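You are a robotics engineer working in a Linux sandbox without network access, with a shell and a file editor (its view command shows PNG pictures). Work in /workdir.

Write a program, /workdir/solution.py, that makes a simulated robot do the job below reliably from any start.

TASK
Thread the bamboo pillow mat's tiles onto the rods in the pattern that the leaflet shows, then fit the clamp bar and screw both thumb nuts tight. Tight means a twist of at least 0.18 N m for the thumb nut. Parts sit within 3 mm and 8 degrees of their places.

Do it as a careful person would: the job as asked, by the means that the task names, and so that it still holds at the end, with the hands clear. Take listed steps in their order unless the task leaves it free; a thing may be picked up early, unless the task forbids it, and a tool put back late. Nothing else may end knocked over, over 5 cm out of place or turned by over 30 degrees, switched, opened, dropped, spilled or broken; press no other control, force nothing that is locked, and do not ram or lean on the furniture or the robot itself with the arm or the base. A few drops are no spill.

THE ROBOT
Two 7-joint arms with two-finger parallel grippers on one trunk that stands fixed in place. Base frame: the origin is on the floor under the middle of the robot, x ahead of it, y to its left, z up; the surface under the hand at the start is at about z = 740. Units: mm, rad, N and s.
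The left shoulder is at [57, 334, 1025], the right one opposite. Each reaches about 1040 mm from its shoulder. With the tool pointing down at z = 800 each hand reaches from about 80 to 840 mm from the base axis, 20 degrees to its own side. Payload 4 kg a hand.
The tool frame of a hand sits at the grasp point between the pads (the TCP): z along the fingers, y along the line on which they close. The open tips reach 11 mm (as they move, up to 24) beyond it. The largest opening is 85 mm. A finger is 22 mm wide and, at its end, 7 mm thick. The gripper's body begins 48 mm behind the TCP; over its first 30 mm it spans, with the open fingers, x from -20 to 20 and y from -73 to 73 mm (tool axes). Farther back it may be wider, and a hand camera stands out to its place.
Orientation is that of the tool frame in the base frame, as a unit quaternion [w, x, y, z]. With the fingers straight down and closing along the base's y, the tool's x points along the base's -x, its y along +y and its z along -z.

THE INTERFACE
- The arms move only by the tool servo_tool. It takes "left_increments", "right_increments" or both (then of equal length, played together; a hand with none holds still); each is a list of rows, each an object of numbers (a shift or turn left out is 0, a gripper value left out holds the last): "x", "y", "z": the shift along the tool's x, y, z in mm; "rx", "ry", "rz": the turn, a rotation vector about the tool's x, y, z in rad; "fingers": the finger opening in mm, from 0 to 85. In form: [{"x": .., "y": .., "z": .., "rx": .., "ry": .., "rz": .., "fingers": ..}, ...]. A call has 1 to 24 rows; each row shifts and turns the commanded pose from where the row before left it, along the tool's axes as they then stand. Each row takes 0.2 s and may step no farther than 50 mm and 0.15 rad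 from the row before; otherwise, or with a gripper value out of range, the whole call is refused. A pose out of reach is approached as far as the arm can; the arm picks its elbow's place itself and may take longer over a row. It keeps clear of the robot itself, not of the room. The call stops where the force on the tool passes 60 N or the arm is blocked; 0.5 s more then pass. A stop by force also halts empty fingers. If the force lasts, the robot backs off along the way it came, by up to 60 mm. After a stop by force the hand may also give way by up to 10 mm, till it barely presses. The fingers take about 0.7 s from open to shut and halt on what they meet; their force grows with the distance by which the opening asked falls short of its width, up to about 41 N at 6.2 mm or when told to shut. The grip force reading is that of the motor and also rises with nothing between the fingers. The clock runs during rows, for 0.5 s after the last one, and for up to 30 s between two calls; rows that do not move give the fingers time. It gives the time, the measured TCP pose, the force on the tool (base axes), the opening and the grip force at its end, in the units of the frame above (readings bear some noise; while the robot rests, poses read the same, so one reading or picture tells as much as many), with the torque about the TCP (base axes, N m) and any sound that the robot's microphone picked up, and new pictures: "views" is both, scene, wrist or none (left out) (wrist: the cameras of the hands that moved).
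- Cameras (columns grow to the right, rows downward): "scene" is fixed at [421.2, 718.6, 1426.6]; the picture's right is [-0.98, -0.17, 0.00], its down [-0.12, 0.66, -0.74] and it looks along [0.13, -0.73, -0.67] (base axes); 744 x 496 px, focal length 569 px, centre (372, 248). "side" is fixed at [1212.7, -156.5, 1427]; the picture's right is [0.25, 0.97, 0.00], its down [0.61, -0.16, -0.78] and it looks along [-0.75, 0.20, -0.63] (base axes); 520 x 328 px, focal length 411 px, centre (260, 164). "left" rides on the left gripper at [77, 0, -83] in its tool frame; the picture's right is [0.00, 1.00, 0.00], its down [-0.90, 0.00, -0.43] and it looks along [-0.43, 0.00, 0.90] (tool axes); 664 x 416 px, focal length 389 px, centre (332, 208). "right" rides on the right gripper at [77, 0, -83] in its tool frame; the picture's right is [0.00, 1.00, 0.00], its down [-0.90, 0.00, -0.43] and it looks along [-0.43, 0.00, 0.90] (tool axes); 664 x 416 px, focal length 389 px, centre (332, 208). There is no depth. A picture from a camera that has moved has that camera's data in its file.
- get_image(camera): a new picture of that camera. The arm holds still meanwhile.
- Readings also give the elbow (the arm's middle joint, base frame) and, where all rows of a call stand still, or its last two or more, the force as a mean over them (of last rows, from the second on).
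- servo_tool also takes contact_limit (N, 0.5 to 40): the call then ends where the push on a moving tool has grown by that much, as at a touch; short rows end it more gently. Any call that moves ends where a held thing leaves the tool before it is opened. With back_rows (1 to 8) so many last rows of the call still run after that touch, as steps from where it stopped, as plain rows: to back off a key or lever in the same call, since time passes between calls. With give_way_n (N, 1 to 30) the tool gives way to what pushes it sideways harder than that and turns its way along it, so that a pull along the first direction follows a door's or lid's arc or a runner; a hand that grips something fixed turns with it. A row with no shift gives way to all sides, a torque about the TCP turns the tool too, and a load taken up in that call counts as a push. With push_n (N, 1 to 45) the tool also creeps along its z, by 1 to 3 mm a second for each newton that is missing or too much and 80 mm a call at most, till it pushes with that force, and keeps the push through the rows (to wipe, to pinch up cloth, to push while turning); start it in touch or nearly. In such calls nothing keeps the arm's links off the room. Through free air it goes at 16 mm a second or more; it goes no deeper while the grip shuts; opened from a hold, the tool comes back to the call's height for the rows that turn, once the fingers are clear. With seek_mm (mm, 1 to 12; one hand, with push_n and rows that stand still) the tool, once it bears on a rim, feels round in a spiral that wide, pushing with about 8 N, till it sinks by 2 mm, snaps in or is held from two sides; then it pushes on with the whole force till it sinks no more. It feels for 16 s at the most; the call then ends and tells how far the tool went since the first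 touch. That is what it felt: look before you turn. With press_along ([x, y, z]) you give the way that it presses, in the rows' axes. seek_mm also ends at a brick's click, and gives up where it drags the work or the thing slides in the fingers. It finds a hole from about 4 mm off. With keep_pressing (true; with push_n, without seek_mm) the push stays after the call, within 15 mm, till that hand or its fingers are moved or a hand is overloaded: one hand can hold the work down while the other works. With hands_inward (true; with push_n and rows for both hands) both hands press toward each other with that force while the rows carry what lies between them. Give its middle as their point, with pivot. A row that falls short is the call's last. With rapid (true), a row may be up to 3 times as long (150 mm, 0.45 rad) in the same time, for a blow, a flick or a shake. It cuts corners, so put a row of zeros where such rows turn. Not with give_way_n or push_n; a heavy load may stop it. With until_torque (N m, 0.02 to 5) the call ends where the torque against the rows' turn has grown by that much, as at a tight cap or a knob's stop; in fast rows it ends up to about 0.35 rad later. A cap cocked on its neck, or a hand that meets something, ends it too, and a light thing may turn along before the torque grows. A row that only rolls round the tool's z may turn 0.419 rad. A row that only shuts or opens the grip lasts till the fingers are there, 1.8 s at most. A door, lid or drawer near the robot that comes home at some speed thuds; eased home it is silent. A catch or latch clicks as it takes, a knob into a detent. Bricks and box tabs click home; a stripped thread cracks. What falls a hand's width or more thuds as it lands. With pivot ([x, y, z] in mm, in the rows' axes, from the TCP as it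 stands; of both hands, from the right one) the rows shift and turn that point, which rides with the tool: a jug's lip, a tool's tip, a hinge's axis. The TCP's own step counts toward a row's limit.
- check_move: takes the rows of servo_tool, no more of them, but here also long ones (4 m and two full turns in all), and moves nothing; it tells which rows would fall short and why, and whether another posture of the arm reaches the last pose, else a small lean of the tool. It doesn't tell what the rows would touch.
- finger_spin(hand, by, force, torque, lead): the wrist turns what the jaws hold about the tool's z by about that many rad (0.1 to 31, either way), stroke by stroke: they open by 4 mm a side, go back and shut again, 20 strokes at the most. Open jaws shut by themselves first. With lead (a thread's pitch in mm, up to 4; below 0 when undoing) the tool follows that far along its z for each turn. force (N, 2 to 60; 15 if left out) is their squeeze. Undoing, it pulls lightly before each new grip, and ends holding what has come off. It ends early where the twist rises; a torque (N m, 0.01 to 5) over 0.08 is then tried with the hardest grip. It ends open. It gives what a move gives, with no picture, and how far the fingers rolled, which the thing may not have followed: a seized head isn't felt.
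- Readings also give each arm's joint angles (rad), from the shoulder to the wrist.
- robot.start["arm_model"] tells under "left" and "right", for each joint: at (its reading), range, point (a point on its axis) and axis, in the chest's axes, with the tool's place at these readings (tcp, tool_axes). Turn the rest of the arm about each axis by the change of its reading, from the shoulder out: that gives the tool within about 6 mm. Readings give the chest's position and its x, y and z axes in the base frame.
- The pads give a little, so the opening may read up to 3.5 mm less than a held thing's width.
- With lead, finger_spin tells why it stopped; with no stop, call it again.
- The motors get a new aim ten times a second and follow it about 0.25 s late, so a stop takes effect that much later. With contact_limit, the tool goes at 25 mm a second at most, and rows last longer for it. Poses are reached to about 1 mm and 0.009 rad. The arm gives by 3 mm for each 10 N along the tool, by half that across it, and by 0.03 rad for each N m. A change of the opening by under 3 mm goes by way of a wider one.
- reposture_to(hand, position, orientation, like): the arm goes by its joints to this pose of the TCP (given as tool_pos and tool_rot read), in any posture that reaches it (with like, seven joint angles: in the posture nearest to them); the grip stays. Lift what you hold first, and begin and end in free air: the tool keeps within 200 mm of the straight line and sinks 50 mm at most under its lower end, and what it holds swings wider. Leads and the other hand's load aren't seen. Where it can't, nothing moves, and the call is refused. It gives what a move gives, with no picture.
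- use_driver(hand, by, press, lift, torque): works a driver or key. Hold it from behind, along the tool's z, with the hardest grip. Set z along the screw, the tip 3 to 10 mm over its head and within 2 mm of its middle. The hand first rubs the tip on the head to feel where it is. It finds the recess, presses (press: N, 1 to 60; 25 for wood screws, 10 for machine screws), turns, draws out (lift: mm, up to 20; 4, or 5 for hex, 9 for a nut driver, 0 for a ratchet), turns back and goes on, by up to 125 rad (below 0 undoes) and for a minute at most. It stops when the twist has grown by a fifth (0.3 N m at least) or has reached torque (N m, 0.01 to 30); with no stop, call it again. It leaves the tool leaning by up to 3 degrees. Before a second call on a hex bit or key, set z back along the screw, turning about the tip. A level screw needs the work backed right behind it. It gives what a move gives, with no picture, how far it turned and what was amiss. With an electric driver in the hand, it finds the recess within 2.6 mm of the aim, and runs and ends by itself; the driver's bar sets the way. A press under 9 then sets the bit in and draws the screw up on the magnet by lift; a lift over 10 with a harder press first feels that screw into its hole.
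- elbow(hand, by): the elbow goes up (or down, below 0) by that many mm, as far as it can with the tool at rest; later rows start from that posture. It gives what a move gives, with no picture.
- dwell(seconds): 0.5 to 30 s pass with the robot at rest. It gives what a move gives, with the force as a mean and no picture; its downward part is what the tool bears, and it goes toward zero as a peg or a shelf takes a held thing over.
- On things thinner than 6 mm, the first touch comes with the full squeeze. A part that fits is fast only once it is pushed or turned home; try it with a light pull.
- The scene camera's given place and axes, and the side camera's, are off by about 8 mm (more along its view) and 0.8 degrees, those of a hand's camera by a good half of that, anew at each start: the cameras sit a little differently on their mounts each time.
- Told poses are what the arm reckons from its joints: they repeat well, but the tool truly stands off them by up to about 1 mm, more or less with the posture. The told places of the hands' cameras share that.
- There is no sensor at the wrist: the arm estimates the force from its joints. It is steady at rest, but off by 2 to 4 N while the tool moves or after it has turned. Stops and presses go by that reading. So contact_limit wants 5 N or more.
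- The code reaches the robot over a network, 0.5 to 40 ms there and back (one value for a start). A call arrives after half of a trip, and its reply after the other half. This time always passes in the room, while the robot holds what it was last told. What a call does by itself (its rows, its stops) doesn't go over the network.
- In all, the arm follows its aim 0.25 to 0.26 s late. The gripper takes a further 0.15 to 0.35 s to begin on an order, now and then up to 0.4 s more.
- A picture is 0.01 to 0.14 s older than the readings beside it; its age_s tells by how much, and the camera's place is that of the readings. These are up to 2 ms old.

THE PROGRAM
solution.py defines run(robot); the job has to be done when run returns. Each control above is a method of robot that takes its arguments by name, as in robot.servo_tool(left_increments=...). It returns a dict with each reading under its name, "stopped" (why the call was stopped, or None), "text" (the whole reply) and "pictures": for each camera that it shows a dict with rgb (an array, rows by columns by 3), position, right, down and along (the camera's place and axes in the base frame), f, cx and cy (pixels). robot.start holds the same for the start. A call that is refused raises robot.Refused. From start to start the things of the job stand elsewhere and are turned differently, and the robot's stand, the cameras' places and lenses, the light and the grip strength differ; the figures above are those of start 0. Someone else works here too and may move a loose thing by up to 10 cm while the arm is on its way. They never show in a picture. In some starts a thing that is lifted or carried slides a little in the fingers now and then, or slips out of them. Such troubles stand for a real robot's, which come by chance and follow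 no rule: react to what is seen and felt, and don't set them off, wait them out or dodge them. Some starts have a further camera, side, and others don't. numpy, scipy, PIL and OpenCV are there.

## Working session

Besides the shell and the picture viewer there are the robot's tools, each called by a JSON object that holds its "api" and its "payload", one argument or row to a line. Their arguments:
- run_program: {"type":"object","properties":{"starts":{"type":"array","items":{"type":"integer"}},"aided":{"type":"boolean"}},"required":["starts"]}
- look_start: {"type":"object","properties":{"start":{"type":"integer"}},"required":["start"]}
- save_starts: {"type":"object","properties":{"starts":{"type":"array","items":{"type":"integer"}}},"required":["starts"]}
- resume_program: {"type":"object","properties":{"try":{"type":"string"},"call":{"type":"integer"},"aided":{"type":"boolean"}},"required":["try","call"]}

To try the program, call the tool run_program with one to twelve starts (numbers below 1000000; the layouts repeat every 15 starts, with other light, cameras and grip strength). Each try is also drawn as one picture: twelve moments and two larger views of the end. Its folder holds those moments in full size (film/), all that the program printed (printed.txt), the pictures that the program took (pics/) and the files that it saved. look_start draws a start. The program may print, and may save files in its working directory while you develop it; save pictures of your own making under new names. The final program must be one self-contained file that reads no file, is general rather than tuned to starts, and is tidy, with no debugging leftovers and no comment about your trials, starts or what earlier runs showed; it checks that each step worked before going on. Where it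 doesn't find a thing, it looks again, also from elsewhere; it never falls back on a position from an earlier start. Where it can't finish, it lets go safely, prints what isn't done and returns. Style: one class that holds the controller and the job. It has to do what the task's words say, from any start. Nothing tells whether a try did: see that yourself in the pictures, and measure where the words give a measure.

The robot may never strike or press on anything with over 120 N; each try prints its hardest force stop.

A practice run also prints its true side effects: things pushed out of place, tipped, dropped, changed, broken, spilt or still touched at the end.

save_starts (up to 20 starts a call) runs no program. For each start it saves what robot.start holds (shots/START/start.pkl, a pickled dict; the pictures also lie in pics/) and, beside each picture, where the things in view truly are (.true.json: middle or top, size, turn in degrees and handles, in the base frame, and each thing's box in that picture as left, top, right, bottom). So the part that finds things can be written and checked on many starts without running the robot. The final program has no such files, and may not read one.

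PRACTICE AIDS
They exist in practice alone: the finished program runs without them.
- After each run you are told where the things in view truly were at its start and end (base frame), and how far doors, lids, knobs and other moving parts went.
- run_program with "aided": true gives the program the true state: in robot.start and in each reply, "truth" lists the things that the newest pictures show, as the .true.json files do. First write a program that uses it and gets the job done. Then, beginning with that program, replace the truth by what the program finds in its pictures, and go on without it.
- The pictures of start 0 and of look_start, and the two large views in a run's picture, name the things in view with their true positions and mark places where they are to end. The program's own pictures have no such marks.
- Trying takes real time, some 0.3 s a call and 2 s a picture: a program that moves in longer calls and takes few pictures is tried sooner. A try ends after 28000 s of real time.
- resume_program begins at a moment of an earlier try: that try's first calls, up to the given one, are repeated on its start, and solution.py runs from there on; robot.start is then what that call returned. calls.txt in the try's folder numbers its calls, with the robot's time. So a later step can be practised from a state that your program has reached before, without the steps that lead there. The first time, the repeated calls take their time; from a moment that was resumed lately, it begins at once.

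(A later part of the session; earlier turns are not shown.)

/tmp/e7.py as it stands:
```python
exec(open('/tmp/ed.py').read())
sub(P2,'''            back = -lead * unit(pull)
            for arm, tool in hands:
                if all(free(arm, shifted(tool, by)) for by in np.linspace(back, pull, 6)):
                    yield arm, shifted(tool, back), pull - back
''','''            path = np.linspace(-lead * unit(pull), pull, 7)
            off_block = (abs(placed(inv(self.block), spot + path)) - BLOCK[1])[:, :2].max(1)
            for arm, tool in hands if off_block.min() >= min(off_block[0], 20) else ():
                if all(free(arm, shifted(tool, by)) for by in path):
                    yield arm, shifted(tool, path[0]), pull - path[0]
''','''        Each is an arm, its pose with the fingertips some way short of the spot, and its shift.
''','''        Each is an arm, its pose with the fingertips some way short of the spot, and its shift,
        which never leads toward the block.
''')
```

```bash
cd /workdir && cat dev/p1_vision.py
```

```text
"""Builds the bamboo pillow mat: four rows of tiles, the clamp bar and two thumb nuts.

Lengths are in mm and angles in rad; a pose is a 4 x 4 matrix. The block's frame has its origin
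on the table under the middle rod, with x along the rods and away from the red mark. A part's
frame has its origin in the middle of its underside, with x along its length and z along its holes.
"""
from itertools import product
from types import SimpleNamespace as Record

import cv2
import numpy as np
from numpy.linalg import inv, norm
from scipy.ndimage import map_coordinates
from scipy.spatial.transform import Rotation

PI = np.pi
X, Y, UP = np.eye(3)
TABLE = 740.0

# The leaflet's pattern: rows from the bottom up, each from the red mark on.
PATTERN = (("light", "dark", "light", "green"),
           ("green", "dark", "dark", "light"),
           ("light", "dark", "light", "green"),
           ("green", "light", "light", "dark"))

PITCH = 26.0
RODS = PITCH * np.arange(-3, 4)
ROD_TOPS = np.array([160.0, 148, 148, 148, 148, 148, 160])
ROD_RADIUS = 2.3
BASE = 16.0
BEVEL = 2.1
BLOCK = np.array([[-110.1, -37.45, 0], [108.9, 37.45, BASE]])
MARK = np.array([[-102.1, -33.2, BASE + 0.3], [-71.6, -16.9, BASE + 0.3]])

# Size, places of the holes, their radius, the radius of the upright corners, the height of a
# narrow hub that the part stands on, and colour.
PARTS = {
    "light": Record(size=(49.5, 12.9, 30), holes=(-13, 13), bore=3.1, corner=3.0, hub=0.0, colour="yellow"),
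    "dark": Record(size=(49.5, 12.9, 30), holes=(-13, 13), bore=3.1, corner=3.0, hub=0.0, colour="brown"),
    "green": Record(size=(23.5, 12.9, 30), holes=(0,), bore=3.1, corner=3.0, hub=0.0, colour="green"),
    "bar": Record(size=(188, 16, 12), holes=tuple(RODS), bore=3.1, corner=0.0, hub=0.0, colour="blue"),
    "nut": Record(size=(26.2, 26.2, 15), holes=(0,), bore=2.4, corner=13.1, hub=6.0, colour="yellow"),
}
HUB_RADIUS = 7.0

# Hue range in degrees and least saturation, both taken against the table's colour.
COLOURS = {"green": (-145, -90, 0.16), "yellow": (-90, -49, 0.22), "brown": (-49, 12, 0.11),
           "red": (-14, 20, 0.5), "blue": (105, 170, 0.12)}

# The leaflet's board, and the plan of the block printed on it, along and up the board.
BOARD = np.array([[-211.0, 0], [211, 304]])
BOARD_LEAN = 0.506
PLAN = np.array([[-196.0, 16.9], [-10.4, 79.4]])
PLAN_MARK = (-29.6, 27.2)
PLAN_NUT = (-37.4, 48.1)

UPPER_ARM, FOREARM, HAND = 421.0, 314.0, 309.4


# ---------------------------------------------------------------- geometry

def frame(at=(0, 0, 0), rotation=(0, 0, 0)):
    pose = np.eye(4)
    pose[:3, :3] = cv2.Rodrigues(np.array(rotation, float))[0]
    pose[:3, 3] = at
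    return pose


def place_of(pose):
    return pose[:3, 3]


def rotation_of(pose):
    return Rotation.from_matrix(pose[:3, :3]).as_rotvec()


def yaw_of(pose):
    return np.arctan2(pose[1, 0], pose[0, 0])


def heading_of(tool):
    """The side of the tool that its camera is on, whatever its tilt."""
    return np.arctan2(tool[0, 1], -tool[1, 1])


def standing(at, yaw):
    return frame((at[0], at[1], TABLE), yaw * UP)


def pointing_down(at, heading, tilt=0.0):
    """A tool pose; a tilt above zero swings the fingers toward the camera's side."""
    return frame(at, heading * UP) @ frame(rotation=PI * X) @ frame(rotation=tilt * Y)


def placed(pose, points):
    return np.asarray(points, float) @ pose[:3, :3].T + pose[:3, 3]


def shifted(pose, by, rotation=(0, 0, 0)):
    """A pose moved along the base's axes and turned about its own origin."""
    moved = frame(rotation=rotation) @ pose
    moved[:3, 3] = place_of(pose) + by
    return moved


def apart(a, b):
    return norm(place_of(a) - place_of(b))


def between(a, b, step, turn=0.14):
    """Even steps from one pose to another, without the first."""
    shift, rotation = place_of(b) - place_of(a), rotation_of(b @ inv(a))
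    count = int(np.ceil(max(norm(shift) / step, norm(rotation) / turn) - 1e-6))
    return [shifted(a, shift * k / count, rotation * k / count) for k in range(1, count + 1)]


def unit(v):
    return v / np.maximum(norm(v, axis=-1, keepdims=True), 1e-9)


def wrap(angle, period=2 * PI):
    return (angle + period / 2) % period - period / 2


def circle(count):
    angles = (np.arange(count) + 0.5) * 2 * PI / count
    return np.c_[np.cos(angles), np.sin(angles), np.zeros(count)]


def grid(low, high, step=np.inf):
    """Points that fill a box; with no step, its corners."""
    axes = [np.linspace(a, b, 1 if a == b else 2 + int((b - a) // step)) for a, b in zip(low, high)]
    return np.stack(np.meshgrid(*axes), -1).reshape(-1, len(axes))


def bounds(kind):
    length, width, height = PARTS[kind].size
    return np.array([[-length / 2, -width / 2, 0], [length / 2, width / 2, height]])


def core(kind):
    return bounds(kind) + [[3], [-3]]


def overlap(a, b):
    points, (low, high) = placed(inv(b.pose) @ a.pose, grid(*core(a.kind), 5)), core(b.kind)
    return ((points > low) & (points < high)).all(1).any()


def distinct(parts):
    """Of parts that would fill the same space, the one that comes first."""
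    kept = []
    for part in parts:
        twins = [other for other in kept if apart(part.pose, other.pose) < 130 and overlap(part, other)]
        for twin in twins:
            twin.misses = max(twin.misses, part.misses)
        kept += [] if twins else [part]
    return kept


def body(kind):
    """Points whose convex hull is the part."""
    part, normals = PARTS[kind], circle(24)
    ring = np.sign(normals) * (bounds(kind)[1] - part.corner) + part.corner * normals
    return np.r_[HUB_RADIUS * normals if part.hub else ring, ring + part.hub * UP, ring + part.size[2] * UP]


def upside_down(kind):
    return frame(PARTS[kind].size[2] * UP, PI * X)


def on_side(kind):
    """The pose of a part that lies on its side, about its middle on the table."""
    _, width, height = PARTS[kind].size
    return frame((0, height / 2, width / 2), PI / 2 * X)


def fallen_poses(kind):
    length, _, height = PARTS[kind].size
    if kind == "bar":
        return [on_side(kind)]
    if kind == "nut":
        return [on_side(kind), on_side(kind) @ upside_down(kind)]
    return [on_side(kind), frame((-height / 2, 0, length / 2), PI / 2 * Y)]


def on_board(points):
    u, v = np.asarray(points, float).reshape(-1, 2).T
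    return np.c_[v * np.sin(BOARD_LEAN), u, v * np.cos(BOARD_LEAN)]


def leaflet_shape():
    """Points on the leaflet's board, on the props behind it and on its foot."""
    board = on_board(grid(*BOARD, 16))
    props = [board[abs(board[:, 1]) < 140] * [1, 1, share] for share in (0.25, 0.5, 0.75)]
    return np.vstack([board, *props, grid((0, BOARD[0, 0], 2), (190, BOARD[1, 0], 2), 16)])


def hidden(eye, points, boxes):
    """Which of the points lie behind one of the boxes."""
    reached = (boxes - eye) / (points - eye + 1e-9)[:, None, None]
    enter, leave = reached.min(2).max(2), reached.max(2).min(2)
    return (enter < np.minimum(leave, 1)).any(1)


# ---------------------------------------------------------------- the hand and the arm

def fingertip(opening):
    """How far the fingers reach beyond the TCP."""
    return 24 - 13 * (max(opening - 10, 0) / 75) ** 2


def finger_boxes(opening):
    inner, tip = opening / 2, fingertip(opening)
    one = np.array([[[-11, inner, tip - 38], [11, inner + 8, tip]],
                    [[-9, inner, tip - 38], [9, inner + 16, tip - 12]],
                    [[-20, inner, -48], [20, inner + 30, tip - 38]]])
    return np.r_[one, np.sort(one * [1, -1, 1], axis=1)]


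def hand_boxes(opening):
    """Boxes in the tool's frame that hold the fingers, the gripper's body, camera and wrist."""
    half = max(68, opening / 2 + 31)
    return np.r_[finger_boxes(opening), [
        [[-20, -half, -100], [20, half, -48]],
        [[-46, -28, -330], [46, 28, -78]], [[-28, -46, -330], [28, 46, -78]],
        [[-38, -38, -330], [38, 38, -78]], [[-62, -18, -120], [-38, 18, -70]],
        [[40, -22, -130], [112, 22, -78]], [[40, -48, -175], [98, 48, -135]]]]


def lowest(tool, opening):
    return (place_of(tool)[2] + (hand_boxes(opening) * tool[2, :3]).min(1).sum(1)).min()


def clearance(tool, boxes, points):
    """The least distance from the boxes, which ride on the tool, to the points."""
    local = placed(inv(tool), points)
    local = local[((local > boxes[:, 0].min(0) - 30) & (local < boxes[:, 1].max(0) + 30)).all(1), None]
    outside = np.maximum(np.maximum(boxes[:, 0] - local, local - boxes[:, 1]), 0)
    return np.sqrt((outside ** 2).sum(-1).min(initial=30 ** 2))


def posture(arm, tool):
    """The arm's stretch, the lean of its upper arm and its wrist's bend and roll, with the elbow up."""
    reach = placed(tool, -HAND * UP) - arm.shoulder
    stretch, ahead = norm(reach), unit(reach)
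    left = unit(np.cross(UP, ahead))
    raised = unit(np.cross(ahead, left) + 0.2 * arm.side * left)
    cosine = np.clip((stretch ** 2 + FOREARM ** 2 - UPPER_ARM ** 2) / (2 * stretch * FOREARM), -1, 1)
    forearm = cosine * ahead - np.sqrt(1 - cosine ** 2) * raised
    hinge = unit(np.cross(forearm, tool[:3, 2]))
    bend = np.arccos(np.clip(forearm @ tool[:3, 2], -1, 1))
    roll = np.arctan2(-hinge @ tool[:3, 0], -hinge @ tool[:3, 1])
    lean = (reach - FOREARM * forearm) @ np.cross(left, UP) / UPPER_ARM
    return Record(stretch=stretch, lean=lean, bend=bend, roll=roll, folded=hinge @ left < -0.1)


def too_far(arm, tool):
    state = posture(arm, tool)
    return state.stretch > 718 or state.bend > 1.95


def too_near(arm, tool):
    state = posture(arm, tool)
    return state.stretch < 280 or state.lean < 0.2


def within_reach(arm, tool):
    state = posture(arm, tool)
    return not (too_far(arm, tool) or too_near(arm, tool) or state.folded or state.bend < 0.3)


# ---------------------------------------------------------------- pictures

def chroma(rgb):
    logs = np.log(cv2.GaussianBlur(rgb.astype(np.float32), (0, 0), 0.8) + 6)
    return logs[..., [0, 2]] - logs[..., 1:2]


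def told_camera(picture):
    u, _, vt = np.linalg.svd(np.array([picture["right"], picture["down"], picture["along"]]).T)
    pose = frame(picture["position"])
    pose[:3, :3] = u @ vt
    return pose


def make_view(picture, mount, table_colour):
    """A picture with its camera's true pose, its colour masks and what is clear to see."""
    rgb = picture["rgb"].astype(np.float32)
    relative = chroma(rgb) - table_colour
    hue, saturation = np.degrees(np.arctan2(relative[..., 1], relative[..., 0])), norm(relative, axis=2)
    masks = {name: (hue >= low) & (hue < high) & (saturation > least)
             for name, (low, high, least) in COLOURS.items()}
    return Record(pose=told_camera(picture) @ mount, f=picture["f"], rgb=rgb, masks=masks,
                  centre=np.array([picture["cx"], picture["cy"]]) - 0.5, clear=np.ones(hue.shape, bool))


def project(view, points):
    local = (points - place_of(view.pose)) @ view.pose[:3, :3]
    return local[..., :2] / np.maximum(local[..., 2:], 1.0) * view.f + view.centre


def at_height(view, pixel, z):
    ray = view.pose[:3, :3] @ np.append((pixel - view.centre) / view.f, 1)
    return place_of(view.pose) + ray * (z - view.pose[2, 3]) / min(ray[2], -1e-3)


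def pixels_per_mm(view, point):
    return view.f / max((point - place_of(view.pose)) @ view.pose[:3, 2], 1.0)


def sample(image, pixels):
    return map_coordinates(image, [pixels[..., 1], pixels[..., 0]], order=1, mode="nearest")


def in_sight(view, pixels, border=2):
    height, width = view.clear.shape
    u, v = np.round(pixels).astype(int).T
    inside = (u >= border) & (u < width - border) & (v >= border) & (v < height - border)
    return inside & view.clear[v.clip(0, height - 1), u.clip(0, width - 1)]


def silhouette(view, points):
    return cv2.convexHull(project(view, points).clip(-3000, 3000).astype(np.float32))[:, 0]


def without(view, bodies, margin=3):
    """The view with the silhouettes of some convex bodies left out."""
    clear = view.clear.astype(np.uint8)
    for points in bodies:
        polygon = np.round(silhouette(view, points)).astype(np.int32)
        cv2.fillConvexPoly(clear, polygon, 0)
        cv2.polylines(clear, [polygon], True, 0, 2 * margin)
    return Record(**{**vars(view), "clear": clear > 0})


def cover(view, points, mask, rim=4.0):
    """How a convex body's silhouette lies on a mask.

    Gives the share of it that is in sight, the share of that on the mask, and the share of a
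    rim around it that is on the mask too.
    """
    hull = silhouette(view, points)
    rim = int(np.clip(rim * pixels_per_mm(view, points.mean(0)), 2, 14))
    low = np.maximum(hull.min(0).astype(int) - rim - 1, 0)
    high = np.minimum(hull.max(0).astype(int) + rim + 2, mask.shape[::-1])
    if (high - low).min() < 3:
        return 0.0, 0.0, 0.0
    window = np.s_[low[1]:high[1], low[0]:high[0]]
    labels = np.zeros(mask[window].shape, np.uint8)
    polygon = np.round((hull - low) * 16).astype(np.int32)
    cv2.polylines(labels, [polygon], True, 1, 2 * rim, shift=4)
    cv2.fillConvexPoly(labels, polygon, 2, shift=4)
    labels[~view.clear[window]] = 0
    inside, around = mask[window][labels == 2], mask[window][labels == 1]
    if not len(inside) or not len(around):
        return 0.0, 0.0, 0.0
    return min(len(inside) / max(cv2.contourArea(hull), 1), 1.0), inside.mean(), around.mean()


def likeness(view, points, mask, least_seen=0.7):
    seen, inside, around = cover(view, points, mask)
    return inside - around if seen >= least_seen else -1.0


def blobs(mask, least):
    _, _, stats, centres = cv2.connectedComponentsWithStats(mask.astype(np.uint8))
    return [(centre, stat) for centre, stat in zip(centres[1:], stats[1:]) if stat[4] >= least]


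# ---------------------------------------------------------------- fitting edges

def edge(points, face_a, face_b, radius=0.0, coloured=True):
    """Rows of a point, the normals of the two faces that meet there and the rounding between.

    The last column tells whether the thing's own colour lies inside the edge.
    """
    return np.c_[np.hstack(np.broadcast_arrays(points, face_a, face_b)), [[radius, coloured]] * len(points)]


def marking(points, face, across):
    """An edge within one face, such as a hole's rim."""
    return edge(points, face, face + 0.01 * across, coloured=False)


def line(start, end, step):
    count = int(norm(np.subtract(end, start)) // step)
    return np.linspace(start, end, 2 * count + 1)[1::2]


def box_edges(low, high, radius, step, axes=(0, 1, 2)):
    rows = []
    for axis, sign_a, sign_b in product(axes, (-1, 1), (-1, 1)):
        along, a, b = np.roll(np.eye(3), -axis, 0) * [[1], [sign_a], [sign_b]]
        half = (high - low) / 2 - radius
        centre = (low + high) / 2 + (a + b) * half
        rows.append(edge(line(centre - along * half, centre + along * half, step), a, b, radius))
    return np.vstack(rows)


def part_model(kind):
    part, (low, high) = PARTS[kind], bounds(kind)
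    flat, height = (high - part.corner) * [1, 1, 0], high[2] * UP
    rims = box_edges(low, high, 0.0, 2.0 if high[0] < 50 else 4.0, (0, 1))
    rows = [rims[(abs(rims[:, :2]) < flat[:2]).any(1)]]
    for sx, sy in product((-1, 1), (-1, 1)):
        foot = flat * [sx, sy, 0]
        rows.append(edge(line(foot + part.hub * UP, foot + height, 2.5), sx * X, sy * Y, part.corner))
    for end, rim, face in ((height, height, UP), (0 * UP, part.hub * UP, -UP)):
        rows += [marking(hole * X + end + part.bore * circle(12), face, circle(12)) for hole in part.holes]
        if part.corner:
            normals = circle(4 * max(int(part.corner * 0.7), 2))
            rows.append(edge(np.sign(normals) * flat + part.corner * normals + rim, face, normals))
    if part.hub:
        rows.append(marking(HUB_RADIUS * circle(20), -UP, circle(20)))
    return Record(edges=np.vstack(rows), colour=part.colour)


def block_model(eye, boxes, rods=True):
    """The edges of the block, its mark and its rods that the boxes on it do not hide from the eye."""
    rows = [box_edges(*BLOCK, BEVEL, 4.0)]
    corners = grid(*MARK)[[0, 1, 3, 2, 0]]
    rows += [marking(line(a, b, 3.0), UP, unit(np.cross(b - a, UP))) for a, b in zip(corners, corners[1:])]
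    for (rod, top), sx, sy in product(zip(RODS, ROD_TOPS) if rods else (), (-1, 1), (-1, 1)):
        points = line((rod, 0, BASE + 2), (rod, 0, top - 4), 6.0)
        rows.append(edge(points, sx * X, sy * Y, ROD_RADIUS, coloured=False))
    edges = np.vstack(rows)
    grown = np.reshape(boxes, (-1, 2, 3)) + [[-2.5], [2.5]]
    return Record(edges=edges[~hidden(eye, edges[:, :3], grown)], colour="blue")


def match_edges(view, model, pose, reach):
    """Looks across each edge that should show for the strongest change nearby.

    On the outline, a change counts for more where the thing's colour ends.
    """
    edges = model.edges
    to_eye = placed(inv(pose), place_of(view.pose)) - edges[:, :3]
    front_a, front_b = (edges[:, 3:6] * to_eye).sum(1) > 0, (edges[:, 6:9] * to_eye).sum(1) > 0
    shown = np.where(edges[:, 9] > 0, front_a != front_b, front_a | front_b)
    points, a, b, radius, coloured = np.split(edges[shown], [3, 6, 9, 10], axis=1)
    bounding = coloured * (front_a != front_b)[shown, None]
    outward = unit(np.cross(np.cross(a, b), to_eye[shown]))
    outward *= np.sign((outward * (a + b)).sum(1, keepdims=True))
    points = points + radius * outward
    pixels = project(view, placed(pose, points))
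    tangents = unit(project(view, placed(pose, points + unit(np.cross(a, b)))) - pixels)
    normals = tangents[:, ::-1] * [-1, 1]
    normals[((project(view, placed(pose, points + outward)) - pixels) * normals).sum(1) < 0] *= -1
    seen = in_sight(view, pixels - 2 * normals, 3) & in_sight(view, pixels + 2 * normals, 3)
    points, pixels, tangents, normals = points[seen], pixels[seen], tangents[seen], normals[seen]

    offsets = np.arange(-reach - 2.5, reach + 2.51, 0.25)
    probes = (pixels[:, None, None] + offsets[:, None, None] * normals[:, None, None]
              + np.array([[-1.3], [0], [1.3]]) * tangents[:, None, None])
    profiles = np.stack([sample(view.rgb[..., k], probes).mean(2) for k in range(3)], -1)
    change, offsets = norm(profiles[:, 12:-6] - profiles[:, 6:-12], axis=2), offsets[10:-10]
    before, here, after = change[:, :-2], change[:, 1:-1], change[:, 2:]
    peaks = np.where((here >= before) & (here >= after), here, 0)
    colour = sample(view.masks[model.colour].astype(np.float32), probes).mean(2)
    favour = 0.06 + bounding[seen] * (colour[:, :-20] - colour[:, 20:]).clip(0)
    best = np.arange(len(points)), (peaks * favour * np.exp(-(offsets / reach) ** 2)).argmax(1)
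    bump = 0.125 * (before - after)[best] / np.minimum((before - 2 * here + after)[best], -1e-9)
    found = pixels + (offsets[best[1]] + bump.clip(-0.25, 0.25))[:, None] * normals
    return Record(points=points, pixels=found, normals=normals, weights=np.clip((peaks[best] - 4) / 10, 0, 1))


def misfit(view, matches, pose, about):
    """The matches' errors in pixels, and their change with a shift and turn in the frame 'about'."""
    points = placed(pose, matches.points)
    local = placed(inv(view.pose), points)
    errors = ((project(view, points) - matches.pixels) * matches.normals).sum(1)
    slopes = np.c_[matches.normals, -(matches.normals * local[:, :2]).sum(1) / local[:, 2]]
    slopes = (slopes * view.f / local[:, 2:]) @ view.pose[:3, :3].T @ about[:3, :3]
    return errors, np.c_[slopes, np.cross(placed(inv(about), points), slopes)]


def twist(vector):
    return frame(vector[:3], vector[3:])


def agreement(view, matches, pose):
    """The share of a model's edges in sight that the picture bears out."""
    agree = (abs(misfit(view, matches, pose, pose)[0]) < 0.9) & (matches.weights > 0.2)
    return agree.sum() / max(len(agree), 25)


def fit(view, model, guess, spread, reaches=(6, 4, 3, 2, 2)):
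    """Moves a model onto its edges in the picture; spread tells how far it may be from the guess."""
    change, stiffness = np.zeros(6), np.diag(0.5 / np.square(spread))
    for reach in reaches:
        matches = match_edges(view, model, guess @ twist(change), reach)
        for scale in (reach / 2, reach / 3, reach / 4):
            pose = guess @ twist(change)
            errors, slopes = misfit(view, matches, pose, pose)
            weighted = slopes.T * matches.weights / (1 + (errors / scale) ** 2)
            change -= np.linalg.solve(weighted @ slopes + stiffness, weighted @ errors + stiffness @ change)
    pose = guess @ twist(change)
    return Record(pose=pose, matches=matches, score=agreement(view, matches, pose))


def calibrate(views, cameras, block):
    """Fits the bare block and the two cameras' mounts to several views at once.

    Gives the block's pose, a correction for each mount and how well each view agrees.
    """
    spread = np.r_[[30, 30, 0.01, 1e-5, 1e-5, 0.1], np.tile([4, 4, 8, 0.01, 0.01, 0.01], 2),
                   np.tile([0.5, 0.5, 0.5, 0.001, 0.001, 0.001], len(views))]
    values, stiffness = np.zeros(len(spread)), np.diag(0.5 / spread ** 2)
    mounts = [6 * (1 + camera) + np.arange(6) for camera in cameras]
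    wobbles = [6 * (3 + k) + np.arange(6) for k in range(len(views))]

    def corrected():
        return block @ twist(values[:6]), [
            Record(**{**vars(view), "pose": view.pose @ twist(values[mount] + values[wobble])})
            for view, mount, wobble in zip(views, mounts, wobbles)]

    for reach, rods in ((16, False), (12, False), (8, False), (6, False), (6, True), (5, True), (4, True),
                        (3, True), (3, True), (2, True), (2, True)):
        pose, moved = corrected()
        matched = [match_edges(view, block_model(place_of(view.pose), [], rods), pose, reach) for view in moved]
        for scale in (reach / 2, reach / 3, reach / 4):
            pose, moved = corrected()
            normal, pull = stiffness.copy(), stiffness @ values
            for view, matches, mount, wobble in zip(moved, matched, mounts, wobbles):
                errors, by_block = misfit(view, matches, pose, pose)
                by_camera = -misfit(view, matches, pose, view.pose)[1]
                slopes, columns = np.c_[by_block, by_camera, by_camera], np.r_[:6, mount, wobble]
                weighted = slopes.T * matches.weights / (1 + (errors / scale) ** 2) * (2 / reach) ** 3
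                normal[np.ix_(columns, columns)] += weighted @ slopes
                pull[columns] += weighted @ errors
            values -= np.linalg.solve(normal, pull)
    pose, moved = corrected()
    scores = [agreement(view, matches, pose) * (len(matches.points) > 80) for view, matches in zip(moved, matched)]
    return pose, (twist(values[6:12]), twist(values[12:18])), np.array(scores)


MODELS = {kind: part_model(kind) for kind in PARTS}
LEAFLET = leaflet_shape()
ON_TABLE = np.array([[5, 5, 1.0], [0.004, 0.004, 0.2]])


# ---------------------------------------------------------------- finding things

def find_holes(view):
    """Small dark spots, as the pixel of their middle and the colour around them."""
    scale = pixels_per_mm(view, at_height(view, np.array([view.centre[0], 60]), TABLE + 30))
    size = 2 * int(min(4.2 * scale, 20) + 1.5) + 1
    kernel = cv2.getStructuringElement(cv2.MORPH_ELLIPSE, (size, size))
    shade = np.log(cv2.GaussianBlur(view.rgb.mean(2), (0, 0), 0.7) + 5)
    depth = cv2.morphologyEx(shade, cv2.MORPH_BLACKHAT, kernel)
    spots = (depth > 0.28) & (depth > 0.5 * cv2.dilate(depth, kernel))
    holes = []
    for centre, (_, _, width, height, area) in blobs(spots & view.clear, 4):
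        pixels = project(view, at_height(view, centre, TABLE + 20) + 4.8 * circle(16))
        expected = cv2.contourArea(pixels.astype(np.float32)) * (3 / 4.8) ** 2
        if not (0.25 < area / max(expected, 1) < 2.2 and area > 0.45 * width * height):
            continue
        if in_sight(view, pixels, 0).all():
            u, v = np.round(pixels).astype(int).T
            holes += [(centre, name) for name, mask in view.masks.items() if mask[v, u].mean() > 0.4]
    return holes


def confirm(view, kind, guess, reaches=(4, 3, 2)):
    """A part on the table near the guess, if both its edges and its colour are there."""
    found = fit(view, MODELS[kind], guess, (ON_TABLE @ abs(guess[:3, :3])).ravel(), reaches)
    points = placed(found.pose, body(kind))
    seen, inside, around = cover(view, points, view.masks[PARTS[kind].colour])
    if seen < 0.5 or found.score < 0.5 or inside - around < 0.3:
        return None
    return Record(kind=kind, pose=found.pose, score=found.score * seen + inside - around, misses=0)


def find_parts(view):
    """The loose parts that stand on the table with their holes upright."""
    holes = find_holes(view)
    found = []
    for kind, part in PARTS.items():
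        mask, shape = view.masks[part.colour], body(kind)
        spots = [at_height(view, pixel, TABLE + part.size[2]) for pixel, colour in holes if colour == part.colour]
        if len(part.holes) == 1:
            yaws = np.arange(0, PI, PI / 30) if kind == "green" else [0.0]
            guesses = [max((standing(spot, yaw) for yaw in yaws),
                           key=lambda pose: likeness(view, placed(pose, shape), mask)) for spot in spots]
        else:
            span = part.holes[-1] - part.holes[0]
            guesses = [standing((a + b) / 2, np.arctan2(*(b - a)[1::-1])) for i, a in enumerate(spots)
                       for b in spots[:i] if abs(norm(b - a) - span) < 2 + 0.05 * span]
        if part.hub:
            guesses += [guess @ upside_down(kind) for guess in guesses]
        for guess in guesses:
            if likeness(view, placed(guess, shape), mask) > (0.55 if kind == "nut" else 0.3):
                found.append(confirm(view, kind, guess))
    return distinct(sorted((part for part in found if part and part.score > 1.42), key=lambda part: -part.score))


def find_held(view, kind, tool, held):
    """A part in the fingers. It counts as slid only where that fits the picture clearly better.

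    The edges along the pads count for less, as the parts' thickness varies.
    """
    pose, across, edges = tool @ held, abs(held[1, :3]), MODELS[kind].edges
    crosswise = abs(unit(np.cross(edges[:, 3:6], edges[:, 6:9])) @ across) > 0.3
    model = Record(edges=edges[crosswise | (np.arange(len(edges)) % 5 == 0)], colour=PARTS[kind].colour)
    found = fit(view, model, pose, np.r_[0.3 + 0.3 * across, 0.002 + 0.002 * across], (5, 3, 2, 2))
    best = found.score + 0.05
    if found.score < 0.8:
        pad = tool @ frame((0, 0, 17))
        for x, drop, tilt in product((0, -5, 5), (-3, 3, 7, 11), (0, -0.2, 0.2, -0.45, 0.45)):
            guess = shifted(pad @ frame((x, 0, 0), tilt * Y) @ inv(pad) @ pose, -drop * UP)
            slid = fit(view, model, guess, np.r_[1.5 - across, 0.003 + 0.015 * across], (8, 5, 3, 2))
            aside, down = np.split(place_of(slid.pose) - place_of(pose), [2])
            turn = norm(rotation_of(slid.pose @ inv(pose)))
            worth = slid.score - 0.25 * turn - 0.018 * norm(aside) - 0.003 * abs(down[0])
            if worth > best:
                found, best = slid, worth
    return found


def patches(view, kind):
    """The middle pixels of patches that have a kind's colour and about its size."""
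    mask = (view.masks[PARTS[kind].colour] & view.clear).astype(np.uint8)
    face = np.prod(sorted(PARTS[kind].size)[1:])
    return [pixel for pixel, stat in blobs(cv2.morphologyEx(mask, cv2.MORPH_OPEN, np.ones((3, 3))), 60)
            if 0.2 < stat[4] / pixels_per_mm(view, at_height(view, pixel, TABLE)) ** 2 / face < 2]


def find_fallen(view, kind):
    """Parts of a kind that lie on the table on their side or their end."""
    mask, shape = view.masks[PARTS[kind].colour] & view.clear, body(kind)
    found = []
    for pixel in patches(view, kind):
        guesses = []
        for rest in fallen_poses(kind):
            spot = at_height(view, pixel, TABLE + rest[2, 3])
            guesses += [standing(spot, yaw) @ rest for yaw in np.arange(0, PI, PI / 30)]
        guesses.sort(key=lambda pose: -likeness(view, placed(pose, shape), mask))
        parts = filter(None, [confirm(view, kind, guess, (6, 4, 3, 2)) for guess in guesses[:3]])
        found += sorted((part for part in parts if part.score > 1.42), key=lambda part: -part.score)[:1]
    return found


def find_marked(view):
    """Sightings of the block and of the leaflet, which both show the red mark on blue."""
    found = []
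    blue = view.masks["blue"] | view.masks["red"]
    shapes = {"block": (grid(*BLOCK), MARK.mean(0)), "leaflet": (on_board(grid(*PLAN)), on_board(PLAN_MARK)[0])}
    for pixel, stat in blobs(view.masks["red"] & view.clear, 40):
        if not 200 < stat[4] / pixels_per_mm(view, at_height(view, pixel, TABLE + BASE)) ** 2 < 800:
            continue
        guesses = []
        for name, (shape, mark) in shapes.items():
            spot = at_height(view, pixel, TABLE + mark[2])
            yaws = np.arange(0, 2 * PI, PI / 24)
            for _ in range(3):
                poses = [standing(spot, yaw) @ frame(-mark * [1, 1, 0]) for yaw in yaws]
                scores = [likeness(view, placed(pose, shape), blue, 0.45) for pose in poses]
                yaws = yaws[np.argmax(scores)] + (yaws[1] - yaws[0]) * np.linspace(-1, 1, 9)
            pose = poses[np.argmax(scores)]
            seen = cover(view, placed(pose, shape), blue)[0]
            guesses.append(Record(kind=name, pose=pose, score=max(scores) * seen))
        block, leaflet = guesses
        printed_nut = placed(leaflet.pose, on_board(10 * circle(8)[:, :2] + PLAN_NUT))
        found.append(leaflet if cover(view, printed_nut, view.masks["yellow"])[1] > 0.4 else block)
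    return [thing for thing in found if thing.score > 0.4]
```

```bash
cd /workdir && cat dev/p3_dev.py && cat dev/e7.py && cat build.py && cat /tmp/ed.py && cat dev/brief.py && ls runs | tail -20
```

```text
# ================================================================ development only
import pickle, time, traceback, os
np.set_printoptions(suppress=True, precision=1, linewidth=200)
LOG = open('log.txt', 'w')
SHOTS = []
VERBOSE = [False]
LIMIT = 9000


def log(*a):
    print(f'[{Proxy.n}]', *a, file=LOG, flush=True)


class Proxy:
    n = 0

    def __init__(self, robot):
        self.r, self.start, self.Refused = robot, robot.start, robot.Refused

    def __getattr__(self, name):
        def call(**kw):
            Proxy.n += 1
            out = getattr(self.r, name)(**kw)
            if out.get('stopped'):
                log('   STOPPED', out['stopped'].replace('stopped in ', '').split(';')[0][:90])
            extra = {k: v for k, v in out.items() if k not in ('t', 'text', 'pictures', 'stopped', 'truth') and not k.startswith(('left_', 'right_', 'chest', 'taken', 'stop')) and 'joints allow' not in k}
            if extra:
                log('   extra', name, extra)
            return out
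        return call


def show(v):
    if isinstance(v, np.ndarray) and v.shape == (4, 4):
        return f'<{v[0,3]:.1f} {v[1,3]:.1f} {v[2,3]:.1f} y{np.degrees(yaw_of(v)):.1f}>'
    if isinstance(v, Record):
        if hasattr(v, 'shoulder'): return v.name[0].upper()
        if hasattr(v, 'done'): return v.kind + ':' + v.name
        if hasattr(v, 'rgb') or hasattr(v, 'picture'): return 'pic'
        return '{' + ' '.join(f'{k}={show(x)}' for k, x in vars(v).items() if k not in ('matches', 'held', 'home')) + '}'
    if isinstance(v, (float, np.floating)): return f'{v:.2f}'
    if callable(v): return 'f'
    if isinstance(v, list): return str([show(x) for x in v])
    return str(v)


_fit = fit
LAST = []


def fit(*a, **k):
    LAST.append(_fit(*a, **k))
    del LAST[:-80]
    return LAST[-1]


class Dev(MatBuilder):
    def state(self):
        return {k: v for k, v in vars(self).items() if k not in ('robot', 'readings')}

    def shoot(self, arm):
        shot = super().shoot(arm)
        SHOTS.append(dict(n=Proxy.n, tag=[f.name for f in traceback.extract_stack()[-6:-1] if f.name not in ('wrapped', 'look')][-1], name=arm.name, tool=shot.tool, width=shot.width, state=pickle.dumps(self.state())))
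        return shot

    def servo(self, arm, rows, aim, **options):
        t = time.time()
        ok = super().servo(arm, rows, aim, **options)
        m = self.measured(arm)
        e, r = place_of(m) - place_of(aim), rotation_of(m @ inv(aim))
        q = self.reading(arm, 'joint angles')
        if (not ok and not self.readings['stopped']) or (ok and norm(e) > 3) or min(q[1], q[5]) < 0:
            log('   off', arm.name, ok, show(m), e, 1000 * r, q)
        if VERBOSE[0] and (arm.load or len(rows) == 1):
            log('    .', len(rows), list(options), show(m), 'e', e, 'F', self.reading(arm, 'contact_force'), 'Tz', self.reading(arm, 'wrist_torque')[2], 'w', self.reading(arm, 'width'), 'g', self.reading(arm, 'grip_force'), 'q7', q[6], 't', self.readings['t'], f'real {time.time() - t:.0f}')
        if time.time() - T0 > LIMIT:
            raise SystemError('real time is up')
        return ok

    def start_nut(self, arm, slot):
        VERBOSE[0] = True
        ok = super().start_nut(arm, slot)
        log('  start_nut ->', ok)
        return ok

    def load_height(self, arm):
        h = super().load_height(arm)
        if arm.load.kind == 'nut':
            log('   nut height', round(h, 1))
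        return h

    def measure_nut(self, arm, slot):
        at = super().measure_nut(arm, slot)
        f = max(LAST[-3:], key=lambda f: f.score)
        log('  NUT', place_of(inv(arm.block) @ f.pose) if f.score > 0.55 else None, round(f.score, 2), 'real', round(time.time() - T0))
        return at

    def calibrate_cameras(self, shots):
        seen = super().calibrate_cameras(shots)
        log('calib', len(shots), ''.join(n[0] for n in seen), *[f'{place_of(a.mount)}{1000 * rotation_of(a.mount)}' for a in self.arms])
        return seen

    def measure_load(self, arm, view):
        before = arm.load.held
        LAST.clear()
        ok = super().measure_load(arm, view)
        d = inv(before) @ arm.load.held
        log('  load', ok, 'score', f'{LAST[0].score:.2f} {max(f.score for f in LAST):.2f}', 'moved', place_of(d), (1000 * rotation_of(d)).round(), 'y', round(arm.load.held[1, 3], 1), 'w', self.reading(arm, 'width'))
        return ok

    def measure_block(self, arm, view):
        before = arm.block
        ok = super().measure_block(arm, view)
        log('  block', ok, round(LAST[-1].score, 2), len(LAST[-1].matches.points), 'moved', place_of(inv(before) @ arm.block), show(arm.block))
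        return ok

    def feel(self, arm, poses, *a, **k):
        ok = super().feel(arm, poses, *a, **k)
        if not ok:
            log('   touch', show(arm.aim), 'goal', show(poses[-1]), 'F', self.reading(arm, 'contact_force'), 'w', self.reading(arm, 'width'))
        return ok

    def install(self, slot):
        if not slot.done:
            pickle.dump(self.state(), open(f'state{Proxy.n}.pkl', 'wb'))
            VERBOSE[0] = False
            log('== install', show(slot), 't', self.readings['t'], 'real', round(time.time() - T0))
            super().install(slot)

    def survey(self):
        if self.block is None:
            super().survey()
            log('block', show(self.block), 'leaflet', show(self.leaflet))
            log('parts', len(self.parts), *[f'{p.kind}{show(p.pose)}{p.score:.1f}' for p in sorted(self.parts, key=lambda p: p.kind)])


def traced(name):
    def wrapped(self, *a, **k):
        t = time.process_time()
        out = getattr(MatBuilder, name)(self, *a, **k)
        t = time.process_time() - t
        if name not in QUIET or not out or QUIET[name]:
            log(' ', name, *([] if name in ('pick', 'plan') else map(show, a)), '->', show(out), f'cpu {t:.0f}' if t > 3 else '')
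        return out
    return wrapped


QUIET = dict(pick=0, seated=0, line_up=0, go=0)
for _name in ('plan', 'pick', 'seated', 'line_up', 'set_down', 'search', 'find_block', 'go', 'fasten', 'tighten', 'release_twist', 'unwind', 'drag', 'strays', 'longest_stroke'):
    if hasattr(MatBuilder, _name):
        setattr(Dev, _name, traced(_name))


def run(robot):
    global T0
    T0 = time.time()
    try:
        if RESUME:
            job = Dev.__new__(Dev)
            job.robot, job.readings = Proxy(robot), robot.start
            vars(job).update(pickle.load(open(RESUME, 'rb')))
            Proxy.n = int(RESUME.split('state')[-1][:-4])
        else:
            job = Dev(Proxy(robot))
        globals().get('experiment', Dev.run)(job)
        log('END', [s.name for s in job.slots if not s.done], 't', job.readings['t'], 'real', round(time.time() - T0))
    except Exception:
        log(traceback.format_exc())
        print('CRASH')
    pickle.dump(SHOTS, open('shots.pkl', 'wb'))


START = int(os.getcwd().split('start')[-1]) if 'start' in os.getcwd() else 0
RNG = np.random.default_rng(START)
PENDING = [False]
FROZEN = []
thawed = lambda parts: [p for p in parts if all(apart(p.pose, f) > 8 for f in FROZEN)]
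LIMIT = 3300 if 150 <= START < 200 else 9000


class Dropper(Dev):
    def install(self, slot):
        FROZEN.clear()
        PENDING[0] = slot.kind in ('bar', 'nut') or (self.slots.index(slot) > 0 and RNG.random() < 0.8)
        super().install(slot)

    def line_up(self, arm, slot):
        if PENDING[0] and self.holding(arm):
            PENDING[0] = False
            way = self.delivery(arm, slot, arm.load.held, arm.load.width)
            for _ in range(30):
                at = np.array([RNG.uniform(-90, 90) * (slot.kind != 'bar'), RNG.choice([-1, 1]) * RNG.uniform(17, 42), 0])
                turn = RNG.uniform(-0.5, 0.5) * (slot.kind != 'bar')
                for height in (30, 45, 60):
                    tool = self.block @ frame(at + height * UP, -np.sign(at[1]) * 0.5 * X) @ frame(rotation=(way.turned + turn) * UP) @ inv(arm.load.held)
                    if reachable(arm, tool) and all(room(t, arm.load.width + 14, arm.load, self.obstacles()) > 6 for t in column(arm, tool, 20, arm.load)):
                        break
                else:
                    continue
                self.travel(arm, tool)
                self.fingers(arm, arm.opening + 14)
                FROZEN[:] = [p.pose for p in self.parts if p.kind == slot.kind]
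                log('  DROP x ->', f'{at.round()}{height}'.replace(' ', ','))
                break
        return super().line_up(arm, slot)

    def direct_grips(self, slot, parts, known):
        return super().direct_grips(slot, thawed(parts), known)

    def reachable_grips(self, parts):
        return super().reachable_grips(thawed(parts))

    def drag(self, spot, part=None):
        return (part is None or bool(thawed([part]))) and super().drag(spot, part)

    def fasten(self, slot):
        slot.done = True
        return True


def experiment(job):
    log('start', START)
    if 150 <= START < 200:
        job.__class__ = Dropper
    job.run()
"""build.py final | dev [resume_state.pkl] [experiment.py]"""
import sys,os
s=open('dev/p1_vision.py').read()+open('dev/p2_job.py').read()
if sys.argv[1]=='dev':
    res=[os.path.abspath(a) for a in sys.argv[2:] if a.endswith('.pkl')]
    s+=open('dev/p3_dev.py').read()+f'\nRESUME = {res[0] if res else None!r}\n'
    for a in sys.argv[2:]:
        if a.endswith('.py'): s+=open(a).read()
open('solution.py','w').write(s);compile(s,'solution.py','exec')
def sub(path, *pairs):
    s=open(path).read()
    for a,b in zip(pairs[::2],pairs[1::2]):
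        assert s.count(a)==1,(s.count(a),a[:80])
        s=s.replace(a,b)
    open(path,'w').write(s)
def block(path,start,end,new):
    s=open(path).read();assert s.count(start)==1,start
    a=s.index(start);b=s.index(end,a+1)
    open(path,'w').write(s[:a]+new+s[b:])
P1='/workdir/dev/p1_vision.py';P2='/workdir/dev/p2_job.py';P3='/workdir/dev/p3_dev.py'
import sys,re,glob
for d in sorted(glob.glob(f'/workdir/runs/{sys.argv[1]}'+('' if 'start' in sys.argv[1] else '*'))):
    out=[];cur=''
    for l in open(d+'/log.txt'):
        l=l.rstrip();n=l.split(']')[0][1:]
        if '== install' in l:
            out.append(cur);m=re.search(r'install (\w+):(.*) t ',l);cur=f"[{n}]{m[1][0]}"
        elif ' plan ->' in l:
            m=re.search(r'tilt=(\S+) skew=(\S+) .*?arm=(\w)',l);cur+=(f" {m[3]}{m[1] if m[1]!='0' else ''}"+(f"s{m[2]}" if m[2]!='0' else '')+('' if 'spot=None' in l else '+relay')) if m else ' NOPLAN'
        elif ' load ' in l:
            m=re.search(r'load (\w+) score (\S+) (\S+) moved \[(.*?)\] \[(.*?)\]',l);v=list(map(float,m[4].split()));r=list(map(float,m[5].split()))
            if m[1]!='True' or max(map(abs,v))>1.5 or max(map(abs,r))>40: cur+=f" LOAD({m[1][0]} {m[2]} {m[3]} {v} {r[1]})"
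        elif 'block False' in l: cur+=' b'+l.split()[3]
        elif ' touch ' in l: cur+=' T'+re.search(r'<\S+ \S+ (\d+)',l)[1]
        elif ' off ' in l: cur+=' off' if 'False' in l else ' o'
        elif 'STOPPED' in l:
            if 'changed by' not in l and 'it sank' not in l: cur+=' STOP('+l.split('): ')[-1][:24]+')'
        elif 'went since' in l: cur+=' seek'+re.search(r': (\[.*\])',l)[1].replace(' ','')
        elif ' NUT ' in l: cur+=' n'+(re.search(r'(\S+)\s*\] ',l.split('NUT')[1])[1][1:] if 'None' not in l else '?')
        elif 'nut height' in l: cur+=' h'+l.split()[-1]
        elif re.search(r'\]   (\w+) .*-> ',l):
            m=re.search(r'\]   (\w+) .*-> (\S+)',l)
            if m[1]=='strays': cur+=' s%d'%(l.split('->')[1].count('[')-1)
            elif m[1]=='DROP': cur+=' DROP'+m[2]
            elif m[1]!='longest_stroke' and not (m[1]=='search' and m[2]=='True' and 0): cur+=f' {m[1]}:{m[2][:5]}'
            else: cur+=' stroke:'+' '.join(re.findall(r'(?:arm|tilt|angle)=(\S+)',l))
        elif 'END' in l: out.append(cur);cur='END '+l.split('END')[1][-60:]
        elif 'Error' in l or 'File' in l: cur+='\n'+l
        elif 'calib' in l: cur=l.split('calib')[1]
    print('##',d.split('/')[-1],re.sub(r'( \S+)\1{2,}',lambda m:m[1]+'*%d'%(len(m[0])//len(m[1])),' | '.join(out+[cur]).replace(' search:True','').replace('set_down:None','sd')))
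015_start160
015_start163
015_start164
015_start3
015_start5
015_start8
015_start9
016_start165
016_start167
016_start172
017_start166
017_start168
017_start173
017_start175
018_start106
018_start108
018_start111
018_start122
018_start166
018_start175
```

```bash
cd /workdir; grep -n -A28 "tighten L\|tighten R" runs/018_start106/log.txt | cut -c1-200 | head -5; grep -n -B14 "tighten " runs/018_start106/log.txt | cut -c1-190 | tail -50
```

```text
169:[356]   tighten R 1.60 -> True 
170-[356]   fasten nut:the thumb nut by the red mark -> True 
171-[356] == install nut:the other thumb nut t 823.0 real 2452
172-[356]   plan -> {part={kind=nut pose=<392.2 -36.9 740.2 y4.0> score=1.84 misses=0} tool=<392.2 -36.9 768.6 y64.0> tilt=0 skew=0 width=26.20 opening=36.20 arm=R cost=0.00 spot=None} 
173-[363]     . 13 [] <542.8 -116.0 949.0 y32.3> e [-0.7 -0.1 -0.4] F [-0.1, 0.3, -2.5] Tz -0.16 w 24.8 g 31.7 q7 0.497 t 841.4 real 5
155-[344]     . 2 [] <536.8 41.1 918.4 y-176.3> e [ 0. -0.  0.] F [2.2, -0.6, 2.1] Tz 0.18 w 24.8 g 31.9 q7 2.585 t 812.0 real 4
156-[345]     . 2 [] <536.8 41.1 918.4 y-179.4> e [ 0. -0.  0.] F [2.1, -1.3, 1.6] Tz 0.23 w 24.8 g 32.0 q7 2.536 t 813.0 real 5
157-[346]     . 2 [] <536.8 41.0 918.4 y177.9> e [ 0.  -0.1  0. ] F [2.7, -0.1, 1.1] Tz 0.33 w 25.2 g 32.0 q7 2.492 t 813.9 real 3
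158-[347]     . 2 [] <536.8 41.0 918.4 y175.0> e [ 0. -0.  0.] F [1.4, -0.2, 0.8] Tz 0.26 w 25.2 g 31.8 q7 2.445 t 814.8 real 3
159-[348]     . 2 [] <536.8 41.0 918.4 y172.4> e [ 0. -0.  0.] F [1.4, -0.6, 0.9] Tz 0.2 w 25.2 g 32.0 q7 2.403 t 815.8 real 5
160-[349]     . 2 [] <536.8 41.0 918.4 y169.3> e [ 0. -0.  0.] F [0.2, -0.5, 2.0] Tz 0.19 w 25.2 g 31.4 q7 2.354 t 816.7 real 4
161-[350]     . 2 [] <536.8 41.0 918.4 y166.6> e [ 0. -0.  0.] F [2.0, -1.1, 2.2] Tz 0.16 w 25.2 g 32.0 q7 2.309 t 817.6 real 5
162-[351]     . 2 [] <536.9 41.0 918.4 y163.8> e [ 0.1 -0.   0. ] F [1.0, -1.1, 2.1] Tz 0.16 w 25.2 g 31.8 q7 2.269 t 818.6 real 5
163-[352]     . 2 [] <536.9 41.0 918.4 y160.9> e [ 0. -0.  0.] F [-0.1, -2.6, 1.6] Tz 0.16 w 25.2 g 32.2 q7 2.222 t 819.5 real 4
164-[353]     . 2 [] <536.8 41.0 918.3 y158.1> e [-0.1 -0.  -0.1] F [0.5, -1.8, 1.3] Tz 0.31 w 25.2 g 31.9 q7 2.176 t 820.4 real 4
165-[354]     . 2 [] <536.8 41.0 918.3 y155.4> e [ 0. -0.  0.] F [-0.4, -0.7, 3.2] Tz 0.26 w 25.6 g 32.0 q7 2.135 t 821.4 real 5
166-[355]     . 1 [] <536.9 40.9 918.4 y154.3> e [ 0.1 -0.1  0.1] F [0.2, -0.5, 1.5] Tz -0.2 w 36.4 g 0.0 q7 2.117 t 822.3 real 3
167-[355]   release_twist R -> 0.54 
168-[356]     . 1 [] <536.9 41.0 918.3 y154.3> e [ 0.   0.1 -0.1] F [0.3, -0.6, 1.5] Tz -0.19 w 36.4 g 0.2 q7 2.117 t 823.0 real 1
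169:[356]   tighten R 1.60 -> True 
--
228-[438]     . 2 [] <542.7 -114.7 918.0 y179.5> e [ 0.   0.1 -0.1] F [0.8, 1.3, 0.7] Tz 0.28 w 25.9 g 32.2 q7 2.852 t 1026.1 real 4
229-[439]     . 2 [] <542.7 -114.7 918.0 y176.9> e [ 0. -0.  0.] F [0.8, 1.3, 0.2] Tz 0.22 w 25.9 g 32.0 q7 2.812 t 1027.1 real 4
230-[440]     . 2 [] <542.7 -114.6 918.0 y173.9> e [0.  0.1 0. ] F [-0.8, 0.8, 0.4] Tz 0.14 w 25.9 g 31.9 q7 2.765 t 1028.0 real 4
231-[441]     . 2 [] <542.7 -114.6 918.0 y171.3> e [ 0. -0.  0.] F [0.5, 1.2, 0.3] Tz 0.17 w 25.9 g 31.8 q7 2.723 t 1028.9 real 4
232-[442]     . 2 [] <542.7 -114.5 918.0 y168.6> e [0.  0.1 0. ] F [-0.6, 1.1, 1.0] Tz 0.09 w 25.9 g 31.6 q7 2.679 t 1029.9 real 4
233-[443]     . 2 [] <542.7 -114.5 918.0 y165.7> e [ 0. -0.  0.] F [-0.8, 0.2, 1.8] Tz 0.16 w 25.9 g 32.1 q7 2.635 t 1030.8 real 4
234-[444]     . 2 [] <542.7 -114.4 918.0 y162.8> e [-0.   0.1  0. ] F [0.3, -0.1, -0.8] Tz 0.2 w 25.9 g 31.6 q7 2.59 t 1031.7 real 4
235-[445]     . 2 [] <542.7 -114.4 918.0 y159.8> e [-0. -0.  0.] F [-1.6, 0.0, 0.0] Tz 0.11 w 26.3 g 31.9 q7 2.543 t 1032.7 real 4
236-[446]     . 2 [] <542.7 -114.4 918.0 y157.2> e [-0. -0.  0.] F [-1.0, 0.1, 0.6] Tz 0.13 w 26.3 g 31.2 q7 2.501 t 1033.6 real 5
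237-[447]     . 2 [] <542.7 -114.3 918.0 y154.3> e [-0.   0.1  0. ] F [-0.7, 0.3, 0.3] Tz 0.25 w 26.3 g 31.5 q7 2.457 t 1034.5 real 4
238-[448]     . 2 [] <542.6 -114.2 917.9 y151.3> e [-0.1  0.1 -0.1] F [-1.0, 0.1, 0.4] Tz 0.11 w 26.6 g 31.4 q7 2.41 t 1035.5 real 4
239-[449]     . 1 [] <543.0 -114.6 918.0 y150.8> e [ 0.4 -0.4  0.1] F [-1.0, 0.5, 0.6] Tz -0.22 w 36.4 g 0.0 q7 2.402 t 1036.6 real 3
240-[449]   release_twist R -> 0.30 
241-[450]     . 1 [] <543.0 -114.6 918.2 y150.8> e [0.  0.  0.2] F [-1.1, 0.3, 0.2] Tz -0.25 w 36.4 g 0.1 q7 2.402 t 1037.3 real 1
242:[450]   tighten R 1.60 -> True 
```

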